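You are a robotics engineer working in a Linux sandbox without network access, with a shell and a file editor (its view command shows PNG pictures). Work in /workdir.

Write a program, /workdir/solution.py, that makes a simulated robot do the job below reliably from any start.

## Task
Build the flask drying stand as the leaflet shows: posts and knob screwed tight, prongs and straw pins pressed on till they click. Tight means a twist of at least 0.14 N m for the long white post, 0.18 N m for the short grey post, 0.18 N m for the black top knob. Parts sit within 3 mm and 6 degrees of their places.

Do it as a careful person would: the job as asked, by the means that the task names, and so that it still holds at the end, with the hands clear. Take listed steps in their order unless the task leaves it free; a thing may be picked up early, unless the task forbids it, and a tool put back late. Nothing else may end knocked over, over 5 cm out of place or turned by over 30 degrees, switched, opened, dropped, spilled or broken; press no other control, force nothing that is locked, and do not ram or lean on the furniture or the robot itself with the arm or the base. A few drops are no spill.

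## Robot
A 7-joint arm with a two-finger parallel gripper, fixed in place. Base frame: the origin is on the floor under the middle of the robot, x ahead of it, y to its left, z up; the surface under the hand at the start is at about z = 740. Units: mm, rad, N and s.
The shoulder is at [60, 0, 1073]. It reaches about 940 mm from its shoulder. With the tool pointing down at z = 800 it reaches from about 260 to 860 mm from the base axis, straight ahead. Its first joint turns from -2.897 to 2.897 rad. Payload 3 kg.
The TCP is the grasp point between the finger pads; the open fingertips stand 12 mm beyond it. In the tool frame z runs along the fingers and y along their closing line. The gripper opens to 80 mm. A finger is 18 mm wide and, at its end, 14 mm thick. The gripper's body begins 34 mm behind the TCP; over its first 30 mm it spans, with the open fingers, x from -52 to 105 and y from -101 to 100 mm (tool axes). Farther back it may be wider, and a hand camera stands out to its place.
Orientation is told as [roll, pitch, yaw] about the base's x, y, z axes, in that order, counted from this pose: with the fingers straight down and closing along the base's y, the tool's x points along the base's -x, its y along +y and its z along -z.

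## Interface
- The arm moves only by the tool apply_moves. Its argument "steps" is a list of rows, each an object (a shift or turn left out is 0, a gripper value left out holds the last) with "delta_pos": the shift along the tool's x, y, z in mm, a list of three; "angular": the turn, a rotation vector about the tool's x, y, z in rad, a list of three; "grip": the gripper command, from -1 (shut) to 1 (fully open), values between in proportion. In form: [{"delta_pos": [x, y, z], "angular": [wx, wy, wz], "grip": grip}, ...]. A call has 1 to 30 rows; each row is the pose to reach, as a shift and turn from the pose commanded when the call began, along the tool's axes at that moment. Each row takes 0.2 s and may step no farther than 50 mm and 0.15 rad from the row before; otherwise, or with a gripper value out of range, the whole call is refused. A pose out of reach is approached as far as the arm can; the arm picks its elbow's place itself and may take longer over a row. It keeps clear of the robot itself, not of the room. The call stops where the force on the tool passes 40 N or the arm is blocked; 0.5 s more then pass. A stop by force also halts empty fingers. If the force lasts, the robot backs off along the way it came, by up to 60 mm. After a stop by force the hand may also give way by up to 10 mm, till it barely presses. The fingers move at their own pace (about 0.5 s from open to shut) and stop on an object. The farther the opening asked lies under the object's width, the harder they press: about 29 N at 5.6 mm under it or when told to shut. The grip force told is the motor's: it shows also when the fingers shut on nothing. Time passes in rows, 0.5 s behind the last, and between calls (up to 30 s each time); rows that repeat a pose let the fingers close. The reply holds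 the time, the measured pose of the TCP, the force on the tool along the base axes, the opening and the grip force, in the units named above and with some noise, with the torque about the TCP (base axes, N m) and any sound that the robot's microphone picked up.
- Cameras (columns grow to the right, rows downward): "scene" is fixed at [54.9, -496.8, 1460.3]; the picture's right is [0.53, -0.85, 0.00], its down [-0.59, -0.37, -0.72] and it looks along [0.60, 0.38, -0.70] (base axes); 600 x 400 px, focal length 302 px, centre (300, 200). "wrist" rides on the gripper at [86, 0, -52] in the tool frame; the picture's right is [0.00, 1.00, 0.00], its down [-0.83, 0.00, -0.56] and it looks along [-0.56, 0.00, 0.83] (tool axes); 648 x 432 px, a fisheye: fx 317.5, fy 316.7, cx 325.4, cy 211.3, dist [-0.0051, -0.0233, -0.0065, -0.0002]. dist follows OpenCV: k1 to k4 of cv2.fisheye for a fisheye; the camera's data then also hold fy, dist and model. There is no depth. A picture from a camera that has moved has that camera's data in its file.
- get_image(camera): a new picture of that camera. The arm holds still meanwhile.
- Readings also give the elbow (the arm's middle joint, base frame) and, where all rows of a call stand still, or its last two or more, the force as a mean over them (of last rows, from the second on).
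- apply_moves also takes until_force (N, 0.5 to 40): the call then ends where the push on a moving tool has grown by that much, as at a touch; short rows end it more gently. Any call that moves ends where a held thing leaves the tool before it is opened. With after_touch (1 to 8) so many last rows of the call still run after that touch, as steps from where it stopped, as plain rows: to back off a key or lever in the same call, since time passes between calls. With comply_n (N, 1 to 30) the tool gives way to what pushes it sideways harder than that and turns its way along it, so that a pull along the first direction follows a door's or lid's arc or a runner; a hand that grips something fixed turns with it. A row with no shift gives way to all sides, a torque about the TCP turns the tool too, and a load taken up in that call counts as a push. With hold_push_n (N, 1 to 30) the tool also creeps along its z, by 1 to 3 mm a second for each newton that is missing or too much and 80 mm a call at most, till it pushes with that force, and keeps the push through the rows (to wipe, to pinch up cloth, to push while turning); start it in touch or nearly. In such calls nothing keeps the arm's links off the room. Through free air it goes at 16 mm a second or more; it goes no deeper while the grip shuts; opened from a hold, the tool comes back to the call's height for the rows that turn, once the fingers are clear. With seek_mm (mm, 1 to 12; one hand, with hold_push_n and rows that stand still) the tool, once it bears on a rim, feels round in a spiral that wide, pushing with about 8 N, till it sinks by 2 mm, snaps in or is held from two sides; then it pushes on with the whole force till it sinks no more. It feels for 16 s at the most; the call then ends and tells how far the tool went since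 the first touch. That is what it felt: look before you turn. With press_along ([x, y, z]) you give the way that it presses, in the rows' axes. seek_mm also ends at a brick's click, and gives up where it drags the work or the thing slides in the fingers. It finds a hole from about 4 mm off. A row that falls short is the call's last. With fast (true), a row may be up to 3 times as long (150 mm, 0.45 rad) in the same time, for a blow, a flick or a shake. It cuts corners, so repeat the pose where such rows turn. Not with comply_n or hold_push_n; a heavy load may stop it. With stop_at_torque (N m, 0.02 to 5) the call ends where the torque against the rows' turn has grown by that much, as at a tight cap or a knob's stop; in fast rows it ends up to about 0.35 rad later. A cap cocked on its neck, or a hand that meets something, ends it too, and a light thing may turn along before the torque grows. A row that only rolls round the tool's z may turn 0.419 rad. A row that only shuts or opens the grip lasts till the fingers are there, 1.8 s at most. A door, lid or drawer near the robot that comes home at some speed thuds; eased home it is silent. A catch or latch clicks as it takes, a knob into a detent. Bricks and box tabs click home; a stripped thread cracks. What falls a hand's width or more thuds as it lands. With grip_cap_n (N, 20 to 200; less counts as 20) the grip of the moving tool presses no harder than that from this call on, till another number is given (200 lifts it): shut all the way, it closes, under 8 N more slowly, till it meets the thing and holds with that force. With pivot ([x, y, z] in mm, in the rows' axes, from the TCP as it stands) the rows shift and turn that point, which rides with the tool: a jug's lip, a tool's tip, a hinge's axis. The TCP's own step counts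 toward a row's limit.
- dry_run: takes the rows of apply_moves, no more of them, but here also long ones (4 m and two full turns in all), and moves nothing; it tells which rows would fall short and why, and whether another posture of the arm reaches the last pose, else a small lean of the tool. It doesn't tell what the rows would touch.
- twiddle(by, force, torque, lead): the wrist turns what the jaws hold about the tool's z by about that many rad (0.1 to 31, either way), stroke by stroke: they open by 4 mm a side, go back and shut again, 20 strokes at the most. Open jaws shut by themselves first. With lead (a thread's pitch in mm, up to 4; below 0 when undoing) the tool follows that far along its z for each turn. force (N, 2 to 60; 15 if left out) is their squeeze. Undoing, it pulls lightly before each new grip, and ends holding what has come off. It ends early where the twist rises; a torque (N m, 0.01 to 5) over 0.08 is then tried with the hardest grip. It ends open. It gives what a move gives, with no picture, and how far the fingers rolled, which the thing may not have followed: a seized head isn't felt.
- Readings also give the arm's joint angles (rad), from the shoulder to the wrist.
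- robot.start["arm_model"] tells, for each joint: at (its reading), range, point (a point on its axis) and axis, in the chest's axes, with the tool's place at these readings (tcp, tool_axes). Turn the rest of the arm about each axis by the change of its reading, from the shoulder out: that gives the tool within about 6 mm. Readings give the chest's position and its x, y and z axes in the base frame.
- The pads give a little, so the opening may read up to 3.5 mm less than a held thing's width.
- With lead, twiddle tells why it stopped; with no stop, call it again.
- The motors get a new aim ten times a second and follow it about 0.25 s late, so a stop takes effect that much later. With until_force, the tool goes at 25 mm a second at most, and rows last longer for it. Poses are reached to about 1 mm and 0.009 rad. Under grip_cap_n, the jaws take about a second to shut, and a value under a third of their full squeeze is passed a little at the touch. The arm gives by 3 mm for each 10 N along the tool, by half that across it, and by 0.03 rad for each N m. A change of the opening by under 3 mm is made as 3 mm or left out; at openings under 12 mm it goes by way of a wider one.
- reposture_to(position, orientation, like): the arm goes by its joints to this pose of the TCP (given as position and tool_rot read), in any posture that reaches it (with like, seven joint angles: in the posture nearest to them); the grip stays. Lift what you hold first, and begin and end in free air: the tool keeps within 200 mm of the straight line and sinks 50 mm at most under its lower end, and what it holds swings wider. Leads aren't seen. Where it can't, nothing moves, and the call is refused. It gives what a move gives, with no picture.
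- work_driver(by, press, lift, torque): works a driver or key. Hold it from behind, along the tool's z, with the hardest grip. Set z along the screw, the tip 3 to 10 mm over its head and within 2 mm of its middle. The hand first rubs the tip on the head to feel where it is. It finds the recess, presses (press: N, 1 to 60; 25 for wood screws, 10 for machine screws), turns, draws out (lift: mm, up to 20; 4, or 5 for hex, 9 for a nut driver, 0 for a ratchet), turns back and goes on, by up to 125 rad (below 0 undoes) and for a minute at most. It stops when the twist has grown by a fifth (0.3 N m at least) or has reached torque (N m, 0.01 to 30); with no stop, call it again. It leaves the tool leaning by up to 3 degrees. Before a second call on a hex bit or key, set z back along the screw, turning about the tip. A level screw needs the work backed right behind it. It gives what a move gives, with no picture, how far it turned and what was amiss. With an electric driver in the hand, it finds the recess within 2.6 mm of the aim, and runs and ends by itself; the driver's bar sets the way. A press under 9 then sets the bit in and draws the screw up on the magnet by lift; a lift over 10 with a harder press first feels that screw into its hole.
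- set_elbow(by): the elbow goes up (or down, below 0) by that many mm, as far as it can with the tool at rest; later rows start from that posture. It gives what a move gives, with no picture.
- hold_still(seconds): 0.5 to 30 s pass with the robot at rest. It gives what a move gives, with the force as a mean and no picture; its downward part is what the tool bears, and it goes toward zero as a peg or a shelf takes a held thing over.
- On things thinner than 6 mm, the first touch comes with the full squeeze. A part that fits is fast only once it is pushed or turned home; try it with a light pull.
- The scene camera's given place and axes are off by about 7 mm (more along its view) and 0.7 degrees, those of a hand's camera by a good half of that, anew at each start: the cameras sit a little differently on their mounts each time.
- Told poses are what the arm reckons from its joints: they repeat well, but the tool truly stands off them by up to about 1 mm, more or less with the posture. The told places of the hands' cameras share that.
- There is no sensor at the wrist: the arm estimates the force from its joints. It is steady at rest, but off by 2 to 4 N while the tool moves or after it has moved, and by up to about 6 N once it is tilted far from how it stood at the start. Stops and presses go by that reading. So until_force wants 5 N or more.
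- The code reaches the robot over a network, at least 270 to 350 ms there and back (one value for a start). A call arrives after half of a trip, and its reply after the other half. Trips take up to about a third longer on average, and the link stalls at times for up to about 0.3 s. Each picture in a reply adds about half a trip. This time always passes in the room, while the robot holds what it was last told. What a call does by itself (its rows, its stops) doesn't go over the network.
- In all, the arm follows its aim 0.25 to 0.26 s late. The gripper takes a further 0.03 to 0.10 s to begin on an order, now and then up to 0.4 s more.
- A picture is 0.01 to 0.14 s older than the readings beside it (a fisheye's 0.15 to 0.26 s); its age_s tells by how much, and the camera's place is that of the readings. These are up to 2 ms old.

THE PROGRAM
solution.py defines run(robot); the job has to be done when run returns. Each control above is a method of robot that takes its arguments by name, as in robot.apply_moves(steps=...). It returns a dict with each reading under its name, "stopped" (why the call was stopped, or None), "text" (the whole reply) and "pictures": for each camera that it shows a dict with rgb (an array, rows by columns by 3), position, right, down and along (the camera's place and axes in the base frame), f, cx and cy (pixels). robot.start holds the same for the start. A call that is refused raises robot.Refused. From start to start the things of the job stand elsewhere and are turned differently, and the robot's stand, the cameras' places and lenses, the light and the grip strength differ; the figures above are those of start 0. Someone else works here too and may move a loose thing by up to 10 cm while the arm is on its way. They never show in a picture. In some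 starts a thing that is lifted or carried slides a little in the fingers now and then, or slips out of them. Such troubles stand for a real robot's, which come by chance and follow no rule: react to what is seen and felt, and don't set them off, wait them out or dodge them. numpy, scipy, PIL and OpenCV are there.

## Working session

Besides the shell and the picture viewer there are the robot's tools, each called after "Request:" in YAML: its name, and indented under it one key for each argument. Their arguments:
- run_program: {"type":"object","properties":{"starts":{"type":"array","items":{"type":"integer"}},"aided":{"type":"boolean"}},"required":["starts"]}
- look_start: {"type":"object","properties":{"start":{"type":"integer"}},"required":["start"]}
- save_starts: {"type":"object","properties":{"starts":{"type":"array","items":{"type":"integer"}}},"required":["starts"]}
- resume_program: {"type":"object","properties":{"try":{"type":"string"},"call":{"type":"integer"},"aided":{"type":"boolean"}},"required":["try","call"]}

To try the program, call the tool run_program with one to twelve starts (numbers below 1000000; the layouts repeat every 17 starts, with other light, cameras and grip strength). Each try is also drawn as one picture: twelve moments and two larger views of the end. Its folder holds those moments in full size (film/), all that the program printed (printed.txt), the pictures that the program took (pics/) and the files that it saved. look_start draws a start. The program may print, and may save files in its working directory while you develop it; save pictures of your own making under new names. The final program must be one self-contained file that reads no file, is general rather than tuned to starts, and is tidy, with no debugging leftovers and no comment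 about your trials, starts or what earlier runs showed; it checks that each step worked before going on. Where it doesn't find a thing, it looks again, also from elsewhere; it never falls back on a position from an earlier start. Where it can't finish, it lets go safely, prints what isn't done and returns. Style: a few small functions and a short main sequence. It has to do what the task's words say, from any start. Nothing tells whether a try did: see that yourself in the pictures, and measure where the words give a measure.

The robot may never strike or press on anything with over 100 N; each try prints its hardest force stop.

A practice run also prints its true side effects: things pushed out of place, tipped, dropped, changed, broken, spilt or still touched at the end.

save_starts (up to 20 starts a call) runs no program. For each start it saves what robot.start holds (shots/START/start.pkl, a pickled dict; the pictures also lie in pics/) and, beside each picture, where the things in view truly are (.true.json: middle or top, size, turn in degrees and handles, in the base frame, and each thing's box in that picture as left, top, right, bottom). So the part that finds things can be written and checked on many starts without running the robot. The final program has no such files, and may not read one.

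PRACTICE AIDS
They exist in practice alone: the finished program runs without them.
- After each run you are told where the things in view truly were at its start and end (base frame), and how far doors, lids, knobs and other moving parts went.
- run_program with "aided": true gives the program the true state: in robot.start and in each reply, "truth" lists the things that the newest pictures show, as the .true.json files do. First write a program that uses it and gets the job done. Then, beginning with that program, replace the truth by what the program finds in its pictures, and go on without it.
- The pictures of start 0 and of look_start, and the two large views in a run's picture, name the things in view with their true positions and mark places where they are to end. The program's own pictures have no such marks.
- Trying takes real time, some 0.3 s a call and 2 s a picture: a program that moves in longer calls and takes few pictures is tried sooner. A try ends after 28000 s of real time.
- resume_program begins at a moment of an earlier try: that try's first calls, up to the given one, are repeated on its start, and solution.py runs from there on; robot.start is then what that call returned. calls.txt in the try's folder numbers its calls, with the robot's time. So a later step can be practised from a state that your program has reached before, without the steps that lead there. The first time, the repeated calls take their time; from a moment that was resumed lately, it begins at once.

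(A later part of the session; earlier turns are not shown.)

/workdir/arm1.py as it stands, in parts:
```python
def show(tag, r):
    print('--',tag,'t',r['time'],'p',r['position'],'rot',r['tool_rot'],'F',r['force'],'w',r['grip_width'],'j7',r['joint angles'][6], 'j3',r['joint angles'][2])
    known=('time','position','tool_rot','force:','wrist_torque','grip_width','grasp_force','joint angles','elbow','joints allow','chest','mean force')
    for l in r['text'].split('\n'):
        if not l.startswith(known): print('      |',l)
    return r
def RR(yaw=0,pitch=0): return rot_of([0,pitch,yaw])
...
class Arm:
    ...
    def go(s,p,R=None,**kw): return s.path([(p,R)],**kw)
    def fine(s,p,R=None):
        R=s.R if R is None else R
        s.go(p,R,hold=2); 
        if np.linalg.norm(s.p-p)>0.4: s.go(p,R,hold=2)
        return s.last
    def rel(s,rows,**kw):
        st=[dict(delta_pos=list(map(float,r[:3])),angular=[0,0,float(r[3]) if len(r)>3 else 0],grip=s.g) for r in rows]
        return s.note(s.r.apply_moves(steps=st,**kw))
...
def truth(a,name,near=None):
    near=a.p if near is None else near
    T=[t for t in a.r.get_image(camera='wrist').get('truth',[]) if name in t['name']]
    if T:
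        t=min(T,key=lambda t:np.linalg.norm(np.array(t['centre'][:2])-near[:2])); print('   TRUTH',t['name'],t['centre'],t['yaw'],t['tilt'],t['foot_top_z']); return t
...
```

Request:
run_program:
  starts: [0]
  aided: true

```text
start 0: the program ran to its end; ended at 297 s after 146 calls; force stops 0; side effects: none; picture: runs/009_start0/film.png
truly, at the start (base frame, mm): white drip tray middle [501.0, 343.0, 750.0], turned 53.0 degrees; green prong tip middle [877.0, 295.0, 752.0], turned -163.0 degrees; green prong tip middle [721.0, 297.0, 752.0], turned -58.0 degrees; green prong tip middle [649.0, -299.0, 752.0], turned 76.0 degrees; green prong tip middle [548.0, 51.0, 752.0], turned 33.0 degrees; brush cup middle [781.0, 181.0, 776.0], turned 166.0 degrees; green lid dish middle [539.0, -73.0, 750.0], turned -103.0 degrees; seal hanger middle [742.0, -319.0, 750.0], turned 48.0 degrees; flask prong middle [578.0, 171.0, 809.0], turned 19.0 degrees; flask prong middle [787.0, 279.0, 809.0], turned 68.0 degrees; flask prong middle [539.0, -266.0, 809.0], turned 100.0 degrees; flask prong middle [487.0, -398.0, 809.0], turned 78.0 degrees; straw pin middle [671.0, 197.0, 790.0], turned -56.0 degrees; straw pin middle [718.0, 249.0, 790.0], turned -124.0 degrees; long white post middle [624.0, -439.0, 795.0], turned 20.0 degrees; short grey post middle [650.0, -209.0, 782.0], turned -50.0 degrees
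truly, at the end (base frame, mm): white drip tray middle [684.0, -21.0, 758.0], turned -90.0 degrees; green prong tip middle [877.0, 295.0, 752.0], turned -163.0 degrees; green prong tip middle [721.0, 297.0, 752.0], turned -58.0 degrees; green prong tip middle [649.0, -299.0, 752.0], turned 76.0 degrees; green prong tip middle [349.0, 121.0, 752.0], turned 33.0 degrees; brush cup middle [781.0, 181.0, 776.0], turned 166.0 degrees; green lid dish middle [763.0, -20.0, 802.0], turned -108.0 degrees; seal hanger middle [742.0, -319.0, 750.0], turned 48.0 degrees; flask prong middle [578.0, 171.0, 809.0], turned 19.0 degrees; flask prong middle [787.0, 279.0, 809.0], turned 68.0 degrees; flask prong middle [539.0, -266.0, 809.0], turned 100.0 degrees; flask prong middle [487.0, -398.0, 809.0], turned 78.0 degrees; straw pin middle [671.0, 197.0, 790.0], turned -56.0 degrees; straw pin middle [718.0, 249.0, 790.0], turned -124.0 degrees; long white post middle [708.0, -68.0, 790.0], turned -80.0 degrees; short grey post middle [773.0, 70.0, 790.0], turned 18.0 degrees
.9, -1.1] w 0.0 j7 1.81 j3 -2.332
   TRUTH long white post [708.0, -64.0, 790.0] -82.0 93 [767.0, 812.0]
-- shut t 181.7 p [380.3, -259.6, 756.8] rot [0.002, -0.002, 0.002] F [0.5, 0.7, -1.4] w 24.8 j7 0.271 j3 -2.094
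   TRUTH green lid dish [767.0, -19.0, 902.0] -104.0 0 [892.0, 912.0]
-- down t 192.7 p [766.8, -19.0, 869.6] rot [0.002, -0.002, 0.002] F [0.0, 0.7, -1.0] w 24.8 j7 0.417 j3 -2.169
   TRUTH green lid dish [766.0, -19.0, 863.0] -104.0 0 [853.0, 873.0]
-- seek t 213.5 p [765.3, -22.4, 820.4] rot [-0.012, -0.009, -0.033] F [2.5, 1.6, 5.7] w 25.0 j7 0.482 j3 -2.213
      | the tool went since the first touch: [-2.1, -3.6, -1.4]
   TRUTH green lid dish [765.0, -23.0, 814.0] -106.0 3 [802.0, 826.0]
-- down t 215.4 p [765.1, -22.5, 820.0] rot [-0.012, -0.004, -0.037] F [0.6, -0.3, 1.1] w 24.8 j7 0.483 j3 -2.213
      | stopped in row 2: the force on the tool changed by as much as was asked; the commanded pose now lies on the row's line, as far along as the tool got
   TRUTH green lid dish [765.0, -23.0, 813.0] -107.0 2 [801.0, 826.0]
-- shut t 225.1 p [649.5, -209.2, 793.0] rot [0.003, 0.004, -0.503] F [0.4, 0.4, -1.0] w 20.6 j7 0.724 j3 -2.265
   TRUTH short grey post [765.0, -20.0, 935.0] -21.0 0 [893.0, 977.0]
-- down t 234.2 p [765.1, -19.8, 923.1] rot [0.003, 0.005, -0.007] F [-0.1, -0.3, -2.1] w 20.6 j7 0.412 j3 -2.091
   TRUTH short grey post [766.0, -20.0, 912.0] -21.0 0 [870.0, 954.0]
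-- turn t 243.2 p [765.8, -19.7, 923.9] rot [0.0, 0.005, -1.4] F [-0.5, 0.7, -2.2] w 0.0 j7 1.735 j3 -2.264
   TRUTH short grey post [773.0, 70.0, 790.0] 18.0 95 [768.0, 812.0]
-- turn t 252.8 p [765.3, -20.1, 923.9] rot [0.003, 0.004, -1.471] F [0.3, 0.3, -1.8] w 0.0 j7 1.799 j3 -2.279
   TRUTH short grey post [773.0, 70.0, 790.0] 18.0 95 [768.0, 812.0]
-- turn t 262.4 p [765.1, -19.2, 924.1] rot [0.0, 0.003, -1.48] F [0.3, -0.2, -2.2] w 0.0 j7 1.817 j3 -2.264
   TRUTH short grey post [773.0, 70.0, 790.0] 18.0 95 [768.0, 812.0]
-- turn t 272.1 p [765.3, -20.1, 923.8] rot [0.002, 0.004, -1.468] F [-0.1, -0.1, -2.0] w 0.0 j7 1.81 j3 -2.248
   TRUTH short grey post [773.0, 70.0, 790.0] 18.0 95 [768.0, 812.0]
-- turn t 281.9 p [765.5, -19.6, 923.6] rot [0.002, 0.004, -1.466] F [-0.2, 0.7, -1.5] w 0.0 j7 1.812 j3 -2.244
   TRUTH short grey post [773.0, 70.0, 790.0] 18.0 95 [768.0, 812.0]
-- turn t 291.6 p [765.3, -20.1, 923.5] rot [0.0, 0.005, -1.463] F [0.7, 1.0, -1.2] w 0.0 j7 1.801 j3 -2.253
   TRUTH short grey post [773.0, 70.0, 790.0] 18.0 95 [768.0, 812.0]
```

```bash
cd /workdir; cut -c1-200 runs/009*/printed.txt
```

```text
-- shut t 29.6 p [539.4, -72.7, 757.1] rot [-0.005, -0.004, -0.009] F [-0.2, 1.1, -1.3] w 24.8 j7 0.571 j3 -2.442
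-- set t 38.0 p [380.7, -260.8, 756.8] rot [-0.004, -0.002, -0.005] F [-0.1, 0.9, -2.1] w 24.8 j7 0.19 j3 -2.367
      | stopped in row 3: the force on the tool changed by as much as was asked; the commanded pose now lies on the row's line, as far along as the tool got
-- shut t 47.5 p [548.3, 51.0, 753.7] rot [-0.004, 0.003, -0.007] F [-0.3, -0.3, -1.0] w 19.7 j7 -0.511 j3 -0.59
-- set t 56.8 p [350.2, 120.7, 752.7] rot [0.002, 0.003, -0.004] F [0.4, 0.7, -1.5] w 19.7 j7 -0.595 j3 -0.229
      | stopped in row 3: the force on the tool changed by as much as was asked; the commanded pose now lies on the row's line, as far along as the tool got
-- shut t 69.0 p [545.5, 309.2, 756.9] rot [0.002, 0.002, 2.499] F [-0.2, -0.3, -1.0] w 29.4 j7 -1.201 j3 -2.143
   TRUTH white drip tray [500.0, 343.0, 910.0] 53.0 0 [900.0, 920.0]
   TRUTH white drip tray [562.0, -20.0, 760.0] -91.0 0 [749.0, 770.0]
-- in t 84.6 p [545.1, -19.5, 766.5] rot [-0.003, 0.005, -0.002] F [-2.5, 1.6, -2.0] w 29.4 j7 0.668 j3 -2.372
   TRUTH white drip tray [602.0, -20.0, 760.0] -90.0 0 [749.0, 770.0]
-- in t 89.7 p [627.8, -20.7, 766.1] rot [-0.005, 0.009, -0.005] F [0.9, 1.1, -2.3] w 29.4 j7 0.588 j3 -2.361
      | stopped in row 19: the force on the tool changed by as much as was asked; the commanded pose now lies on the row's line, as far along as the tool got
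   TRUTH white drip tray [684.0, -21.0, 760.0] -90.0 1 [749.0, 771.0]
-- open t 91.5 p [627.4, -20.5, 766.2] rot [-0.003, 0.009, -0.003] F [0.4, 0.1, -1.7] w 46.4 j7 0.588 j3 -2.36
   TRUTH white drip tray [684.0, -21.0, 758.0] -90.0 0 [748.0, 768.0]
-- shut t 102.2 p [624.7, -439.3, 819.1] rot [0.005, -0.002, 0.0] F [0.5, 1.4, -0.8] w 20.6 j7 -0.251 j3 -2.318
   TRUTH long white post [765.0, -21.0, 850.0] 20.0 0 [795.0, 905.0]
-- down t 111.8 p [764.7, -20.3, 869.1] rot [0.002, 0.0, 0.004] F [-0.3, 0.6, 0.0] w 20.6 j7 0.394 j3 -2.229
      | stopped in row 3: the force on the tool changed by as much as was asked; the commanded pose now lies on the row's line, as far along as the tool got
   TRUTH long white post [764.0, -21.0, 845.0] 20.0 1 [790.0, 900.0]
-- turn t 120.6 p [764.4, -20.0, 869.1] rot [0.0, 0.0, -1.412] F [-0.7, 1.2, -2.8] w 0.0 j7 1.735 j3 -2.402
   TRUTH long white post [708.0, -64.0, 790.0] -82.0 93 [767.0, 812.0]
-- turn t 130.3 p [765.2, -20.4, 869.4] rot [0.004, 0.0, -1.487] F [0.5, 0.8, -2.1] w 0.0 j7 1.831 j3 -2.358
   TRUTH long white post [708.0, -64.0, 790.0] -82.0 93 [767.0, 812.0]
-- turn t 139.9 p [764.7, -19.8, 868.7] rot [0.004, 0.002, -1.466] F [0.3, -0.3, -2.3] w 0.0 j7 1.81 j3 -2.358
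   TRUTH long white post [708.0, -64.0, 790.0] -82.0 93 [767.0, 812.0]
-- turn t 149.7 p [765.1, -20.3, 869.3] rot [0.002, 0.0, -1.459] F [-0.5, 1.0, -2.1] w 0.0 j7 1.813 j3 -2.332
   TRUTH long white post [708.0, -64.0, 790.0] -82.0 93 [767.0, 812.0]
-- turn t 159.3 p [765.0, -20.0, 869.6] rot [0.002, -0.002, -1.45] F [0.0, 0.2, -2.1] w 0.0 j7 1.801 j3 -2.339
   TRUTH long white post [708.0, -64.0, 790.0] -82.0 93 [767.0, 812.0]
-- turn t 169.1 p [765.2, -20.1, 869.4] rot [0.002, 0.0, -1.456] F [-0.6, 0.9, -1.1] w 0.0 j7 1.81 j3 -2.332
   TRUTH long white post [708.0, -64.0, 790.0] -82.0 93 [767.0, 812.0]
-- shut t 181.7 p [380.3, -259.6, 756.8] rot [0.002, -0.002, 0.002] F [0.5, 0.7, -1.4] w 24.8 j7 0.271 j3 -2.094
   TRUTH green lid dish [767.0, -19.0, 902.0] -104.0 0 [892.0, 912.0]
-- down t 192.7 p [766.8, -19.0, 869.6] rot [0.002, -0.002, 0.002] F [0.0, 0.7, -1.0] w 24.8 j7 0.417 j3 -2.169
   TRUTH green lid dish [766.0, -19.0, 863.0] -104.0 0 [853.0, 873.0]
-- seek t 213.5 p [765.3, -22.4, 820.4] rot [-0.012, -0.009, -0.033] F [2.5, 1.6, 5.7] w 25.0 j7 0.482 j3 -2.213
      | the tool went since the first touch: [-2.1, -3.6, -1.4]
   TRUTH green lid dish [765.0, -23.0, 814.0] -106.0 3 [802.0, 826.0]
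-- down t 215.4 p [765.1, -22.5, 820.0] rot [-0.012, -0.004, -0.037] F [0.6, -0.3, 1.1] w 24.8 j7 0.483 j3 -2.213
      | stopped in row 2: the force on the tool changed by as much as was asked; the commanded pose now lies on the row's line, as far along as the tool got
   TRUTH green lid dish [765.0, -23.0, 813.0] -107.0 2 [801.0, 826.0]
-- shut t 225.1 p [649.5, -209.2, 793.0] rot [0.003, 0.004, -0.503] F [0.4, 0.4, -1.0] w 20.6 j7 0.724 j3 -2.265
   TRUTH short grey post [765.0, -20.0, 935.0] -21.0 0 [893.0, 977.0]
-- down t 234.2 p [765.1, -19.8, 923.1] rot [0.003, 0.005, -0.007] F [-0.1, -0.3, -2.1] w 20.6 j7 0.412 j3 -2.091
   TRUTH short grey post [766.0, -20.0, 912.0] -21.0 0 [870.0, 954.0]
-- turn t 243.2 p [765.8, -19.7, 923.9] rot [0.0, 0.005, -1.4] F [-0.5, 0.7, -2.2] w 0.0 j7 1.735 j3 -2.264
   TRUTH short grey post [773.0, 70.0, 790.0] 18.0 95 [768.0, 812.0]
-- turn t 252.8 p [765.3, -20.1, 923.9] rot [0.003, 0.004, -1.471] F [0.3, 0.3, -1.8] w 0.0 j7 1.799 j3 -2.279
   TRUTH short grey post [773.0, 70.0, 790.0] 18.0 95 [768.0, 812.0]
-- turn t 262.4 p [765.1, -19.2, 924.1] rot [0.0, 0.003, -1.48] F [0.3, -0.2, -2.2] w 0.0 j7 1.817 j3 -2.264
   TRUTH short grey post [773.0, 70.0, 790.0] 18.0 95 [768.0, 812.0]
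-- turn t 272.1 p [765.3, -20.1, 923.8] rot [0.002, 0.004, -1.468] F [-0.1, -0.1, -2.0] w 0.0 j7 1.81 j3 -2.248
   TRUTH short grey post [773.0, 70.0, 790.0] 18.0 95 [768.0, 812.0]
-- turn t 281.9 p [765.5, -19.6, 923.6] rot [0.002, 0.004, -1.466] F [-0.2, 0.7, -1.5] w 0.0 j7 1.812 j3 -2.244
   TRUTH short grey post [773.0, 70.0, 790.0] 18.0 95 [768.0, 812.0]
-- turn t 291.6 p [765.3, -20.1, 923.5] rot [0.0, 0.005, -1.463] F [0.7, 1.0, -1.2] w 0.0 j7 1.801 j3 -2.253
   TRUTH short grey post [773.0, 70.0, 790.0] 18.0 95 [768.0, 812.0]
```

```bash
cd /workdir; grep -n "" runs/009_start0/calls.txt | sed -n 40,56p; python3 -c "
import cv2,glob,numpy as np
fs=sorted(glob.glob('runs/009_start0/pics/*_scene.png'))[1:]
L=[cv2.imread(f) for f in fs]
cv2.imwrite('tmp/a.png',cv2.resize(np.vstack([np.hstack(L[:2]),np.hstack(L[2:4])]),None,fx=1.4,fy=1.4,interpolation=cv2.INTER_CUBIC))"
```

```text
40:40 84.6 s apply_moves
41:41 85.0 s get_image
42:42 89.7 s apply_moves
43:43 90.1 s get_image
44:44 91.5 s apply_moves
45:45 93.0 s apply_moves
46:46 93.3 s get_image
47:47 98.0 s apply_moves
48:48 99.5 s apply_moves
49:49 101.0 s apply_moves
50:50 102.2 s apply_moves
51:51 106.7 s apply_moves
52:52 108.2 s apply_moves
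53:53 109.6 s apply_moves
54:54 110.0 s get_image
55:55 111.8 s apply_moves
56:56 112.1 s get_image
```

View /workdir/tmp/a.png

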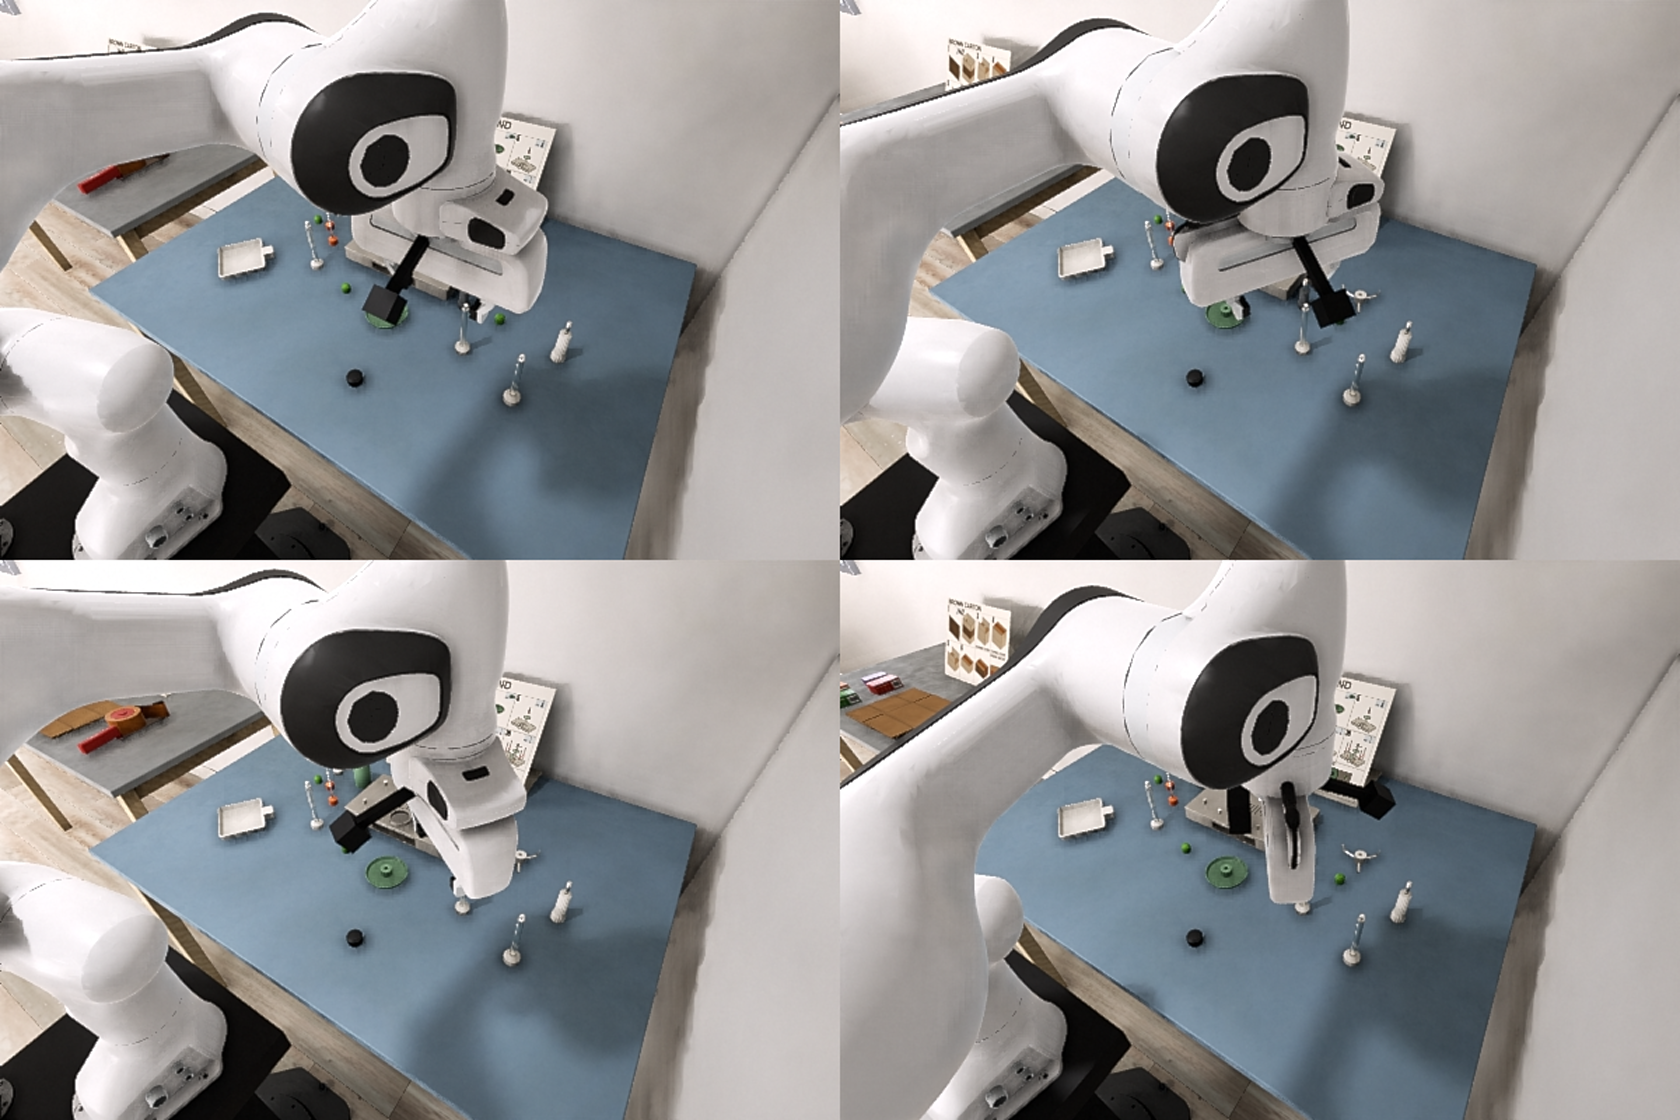

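```bash
cd /workdir; cat lib0.py arm1.py > solution.py; cat >> solution.py <<'E'
def run(robot):
    a = Arm(robot)
    for off in ((0,0),(0.7,0.7),(-1,0),(0,1.5),(0,-1.5),(2,0),(-2.5,0),(0,3.5)):
        print('=====',off)
        a.go([*a.p[:2],873]); show('above',a.fine(np.array([*S+off,872.5]),RR()))
        show('down',a.rel([(0,0,1.5*i) for i in range(1,11)],until_force=10))
        if a.p[2]>866:
            show('seek',a.rel([(0,0,0)]*2,hold_push_n=8,seek_mm=4))
        truth(a,'long')
E
```

```text
(no output)
```

Request:
resume_program:
  try: "009_start0"
  call: 53
  aided: true

```text
start 0: the program ran to its end; ended at 240 s after 44 calls; force stops 0; side effects: ds lower post is still touched; picture: runs/010_start0/film.png
truly, at the start (base frame, mm): white drip tray middle [501.0, 343.0, 750.0], turned 53.0 degrees; green prong tip middle [877.0, 295.0, 752.0], turned -163.0 degrees; green prong tip middle [721.0, 297.0, 752.0], turned -58.0 degrees; green prong tip middle [649.0, -299.0, 752.0], turned 76.0 degrees; green prong tip middle [548.0, 51.0, 752.0], turned 33.0 degrees; brush cup middle [781.0, 181.0, 776.0], turned 166.0 degrees; green lid dish middle [539.0, -73.0, 750.0], turned -103.0 degrees; seal hanger middle [742.0, -319.0, 750.0], turned 48.0 degrees; flask prong middle [578.0, 171.0, 809.0], turned 19.0 degrees; flask prong middle [787.0, 279.0, 809.0], turned 68.0 degrees; flask prong middle [539.0, -266.0, 809.0], turned 100.0 degrees; flask prong middle [487.0, -398.0, 809.0], turned 78.0 degrees; straw pin middle [671.0, 197.0, 790.0], turned -56.0 degrees; straw pin middle [718.0, 249.0, 790.0], turned -124.0 degrees; long white post middle [624.0, -439.0, 795.0], turned 20.0 degrees; short grey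 post middle [650.0, -209.0, 782.0], turned -50.0 degrees
truly, at the end (base frame, mm): white drip tray middle [699.0, -21.0, 758.0], turned -90.0 degrees; green prong tip middle [877.0, 295.0, 752.0], turned -163.0 degrees; green prong tip middle [721.0, 297.0, 752.0], turned -58.0 degrees; green prong tip middle [649.0, -299.0, 752.0], turned 76.0 degrees; green prong tip middle [349.0, 121.0, 752.0], turned 33.0 degrees; brush cup middle [781.0, 181.0, 776.0], turned 166.0 degrees; green lid dish middle [380.0, -260.0, 750.0], turned -103.0 degrees; seal hanger middle [742.0, -319.0, 750.0], turned 48.0 degrees; flask prong middle [578.0, 171.0, 809.0], turned 19.0 degrees; flask prong middle [787.0, 279.0, 809.0], turned 68.0 degrees; flask prong middle [539.0, -266.0, 809.0], turned 100.0 degrees; flask prong middle [487.0, -398.0, 809.0], turned 78.0 degrees; straw pin middle [671.0, 197.0, 790.0], turned -56.0 degrees; straw pin middle [718.0, 249.0, 790.0], turned -124.0 degrees; long white post middle [782.0, -20.0, 837.0], turned 7.0 degrees; short grey post middle [650.0, -209.0, 782.0], turned -50.0 degrees
rot [0.002, -0.002, 0.005] F [-2.0, -0.6, -0.3] w 0.0 j7 0.41 j3 -2.171
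      | stopped in row 5: the force on the tool changed by as much as was asked; the commanded pose now lies on the row's line, as far along as the tool got
-- seek t 170.0 p [761.3, -23.7, 825.6] rot [0.005, -0.021, 0.003] F [0.5, 0.5, 0.2] w 0.0 j7 0.442 j3 -2.21
      | the tool went since the first touch: [-4.0, -2.2, -46.7]
      | stopped in row 2: it sank and bears again, or is held from two sides; the commanded pose is now the measured one
   TRUTH long white post [783.0, -20.0, 837.0] 12.0 0 [782.0, 892.0]
===== (2, 0)
-- above t 173.3 p [766.5, -20.0, 872.5] rot [0.003, -0.002, 0.004] F [-0.6, -0.2, -1.6] w 0.0 j7 0.417 j3 -2.157
-- down t 175.2 p [767.5, -19.9, 872.3] rot [0.002, -0.002, 0.004] F [-0.5, -0.1, -1.1] w 0.0 j7 0.417 j3 -2.157
      | stopped in row 5: the force on the tool changed by as much as was asked; the commanded pose now lies on the row's line, as far along as the tool got
-- seek t 192.6 p [767.7, -19.4, 873.4] rot [-0.005, -0.006, -0.007] F [-0.7, -0.6, 6.2] w 0.0 j7 0.436 j3 -2.149
      | the tool went since the first touch: [0.2, 0.5, 1.0]
   TRUTH long white post [782.0, -17.0, 837.0] 15.0 4 [781.0, 893.0]
===== (-2.5, 0)
-- above t 197.4 p [762.6, -20.4, 872.4] rot [0.003, 0.004, 0.0] F [-1.5, 0.6, 7.9] w 0.0 j7 0.428 j3 -2.142
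-- down t 199.4 p [762.3, -20.6, 872.3] rot [0.002, -0.005, -0.002] F [-0.8, 0.5, -0.8] w 0.0 j7 0.435 j3 -2.14
      | stopped in row 5: the force on the tool changed by as much as was asked; the commanded pose now lies on the row's line, as far along as the tool got
-- seek t 216.8 p [762.2, -19.8, 872.1] rot [0.004, -0.002, 0.002] F [-0.3, -0.4, 6.0] w 0.0 j7 0.436 j3 -2.128
      | the tool went since the first touch: [-0.4, 0.5, 0.1]
   TRUTH long white post [780.0, -20.0, 837.0] 11.0 3 [782.0, 893.0]
===== (0, 3.5)
-- above t 220.1 p [764.5, -16.6, 872.6] rot [-0.005, 0.003, 0.0] F [-0.6, -0.6, 5.7] w 0.0 j7 0.44 j3 -2.131
-- down t 222.2 p [765.4, -17.0, 872.5] rot [-0.003, 0.0, -0.002] F [0.5, -0.1, 1.3] w 0.0 j7 0.442 j3 -2.131
      | stopped in row 6: the force on the tool changed by as much as was asked; the commanded pose now lies on the row's line, as far along as the tool got
-- seek t 239.7 p [763.9, -16.0, 872.4] rot [0.0, 0.0, -0.021] F [-0.8, 0.2, 5.4] w 0.0 j7 0.466 j3 -2.119
      | the tool went since the first touch: [-0.7, 0.4, 0.0]
   TRUTH long white post [782.0, -20.0, 837.0] 7.0 1 [782.0, 892.0]
```

```bash
cd /workdir; cut -c1-200 runs/010*/printed.txt | head -30
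```

```text
===== (0, 0)
-- above t 113.8 p [765.2, -19.9, 873.2] rot [-0.004, -0.002, -0.004] F [-0.2, -0.1, -0.7] w 20.6 j7 0.401 j3 -2.229
-- down t 116.6 p [767.0, -19.5, 860.8] rot [-0.002, -0.003, -0.004] F [3.3, 1.3, -0.9] w 20.6 j7 0.405 j3 -2.241
      | stopped in row 10: the force on the tool changed by as much as was asked; the commanded pose now lies on the row's line, as far along as the tool got
   TRUTH long white post [767.0, -20.0, 837.0] 18.0 0 [782.0, 892.0]
===== (0.7, 0.7)
-- above t 121.3 p [765.8, -19.1, 872.4] rot [0.005, 0.003, -0.003] F [0.2, 0.7, -2.2] w 20.6 j7 0.396 j3 -2.224
-- down t 124.2 p [766.4, -19.7, 861.1] rot [0.003, 0.002, -0.003] F [2.6, 0.1, 4.1] w 20.6 j7 0.401 j3 -2.234
   TRUTH long white post [767.0, -20.0, 837.0] 17.0 0 [782.0, 892.0]
===== (-1, 0)
-- above t 129.0 p [765.7, -19.8, 883.6] rot [-0.002, -0.007, 0.007] F [0.6, 1.2, -19.8] w 20.4 j7 0.393 j3 -2.204
-- down t 131.2 p [767.4, -20.2, 889.7] rot [-0.002, -0.017, 0.005] F [0.3, 1.3, -2.4] w 0.0 j7 0.394 j3 -2.197
      | stopped in row 7: the force on the tool changed by as much as was asked; the commanded pose now lies on the row's line, as far along as the tool got
-- seek t 141.8 p [762.4, -19.3, 825.4] rot [-0.001, -0.051, -0.002] F [-0.1, 0.3, -1.4] w 0.0 j7 0.457 j3 -2.248
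      | the tool went since the first touch: [-4.1, 0.4, -46.9]
      | stopped in row 2: it sank and bears again, or is held from two sides; the commanded pose is now the measured one
   TRUTH long white post [783.0, -20.0, 837.0] 10.0 0 [782.0, 892.0]
===== (0, 1.5)
-- above t 146.6 p [764.8, -18.7, 872.2] rot [0.004, 0.003, -0.002] F [0.5, 1.6, -1.8] w 0.0 j7 0.412 j3 -2.19
-- down t 148.4 p [764.9, -18.7, 872.1] rot [0.004, 0.001, -0.004] F [-0.9, 1.4, -1.3] w 0.0 j7 0.412 j3 -2.189
      | stopped in row 5: the force on the tool changed by as much as was asked; the commanded pose now lies on the row's line, as far along as the tool got
-- seek t 156.1 p [759.9, -18.0, 825.5] rot [0.003, -0.021, -0.003] F [-0.2, -0.7, -0.7] w 0.0 j7 0.454 j3 -2.225
      | the tool went since the first touch: [-5.2, 0.4, -46.7]
      | stopped in row 2: it sank and bears again, or is held from two sides; the commanded pose is now the measured one
   TRUTH long white post [783.0, -20.0, 837.0] 11.0 0 [782.0, 892.0]
===== (0, -1.5)
-- above t 160.8 p [765.3, -21.6, 872.3] rot [0.002, -0.002, 0.005] F [-1.1, 0.3, -0.8] w 0.0 j7 0.408 j3 -2.173
-- down t 162.7 p [765.3, -21.5, 872.3] rot [0.002, -0.002, 0.005] F [-2.0, -0.6, -0.3] w 0.0 j7 0.41 j3 -2.171
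      | stopped in row 5: the force on the tool changed by as much as was asked; the commanded pose now lies on the row's line, as far along as the tool got
-- seek t 170.0 p [761.3, -23.7, 825.6] rot [0.005, -0.021, 0.003] F [0.5, 0.5, 0.2] w 0.0 j7 0.442 j3 -2.21
```

```bash
cd /workdir; cat lib0.py arm1.py > solution.py; cat >> solution.py <<'E'
def run(robot):
    a = Arm(robot); P=[]
    def snap():
        p=dict(robot.get_image(camera='wrist')['pictures']['wrist']); p['tcp']=a.p.copy(); p['R']=a.R.copy(); P.append(p); print(a.last['time'],a.last['position'],a.last['joint angles'])
    s=1 if a.p[1]>0 else -1
    for x,y,pitch in [(500,330*s,0.3),(520,0,0.3),(500,-330*s,0.3),(660,-330*s,0),(680,0,0),(660,330*s,0)]:
        a.go([x,y,1080],RR(0,pitch),hold=2); snap()
    B=np.array([725,-20,778.])
    for yaw,pitch,d in [(0,-0.2,280),(1.4,0.15,270),(-1.4,0.15,270),(0,0.3,220)]:
        R=RR(yaw,pitch); a.go(B-d*R@np.array([-0.43,0,0.9])-R@np.array([86,0,-52.]),R,hold=2); snap()
    pickle.dump(P,open('P.pkl','wb'))
E
```

```text
(no output)
```

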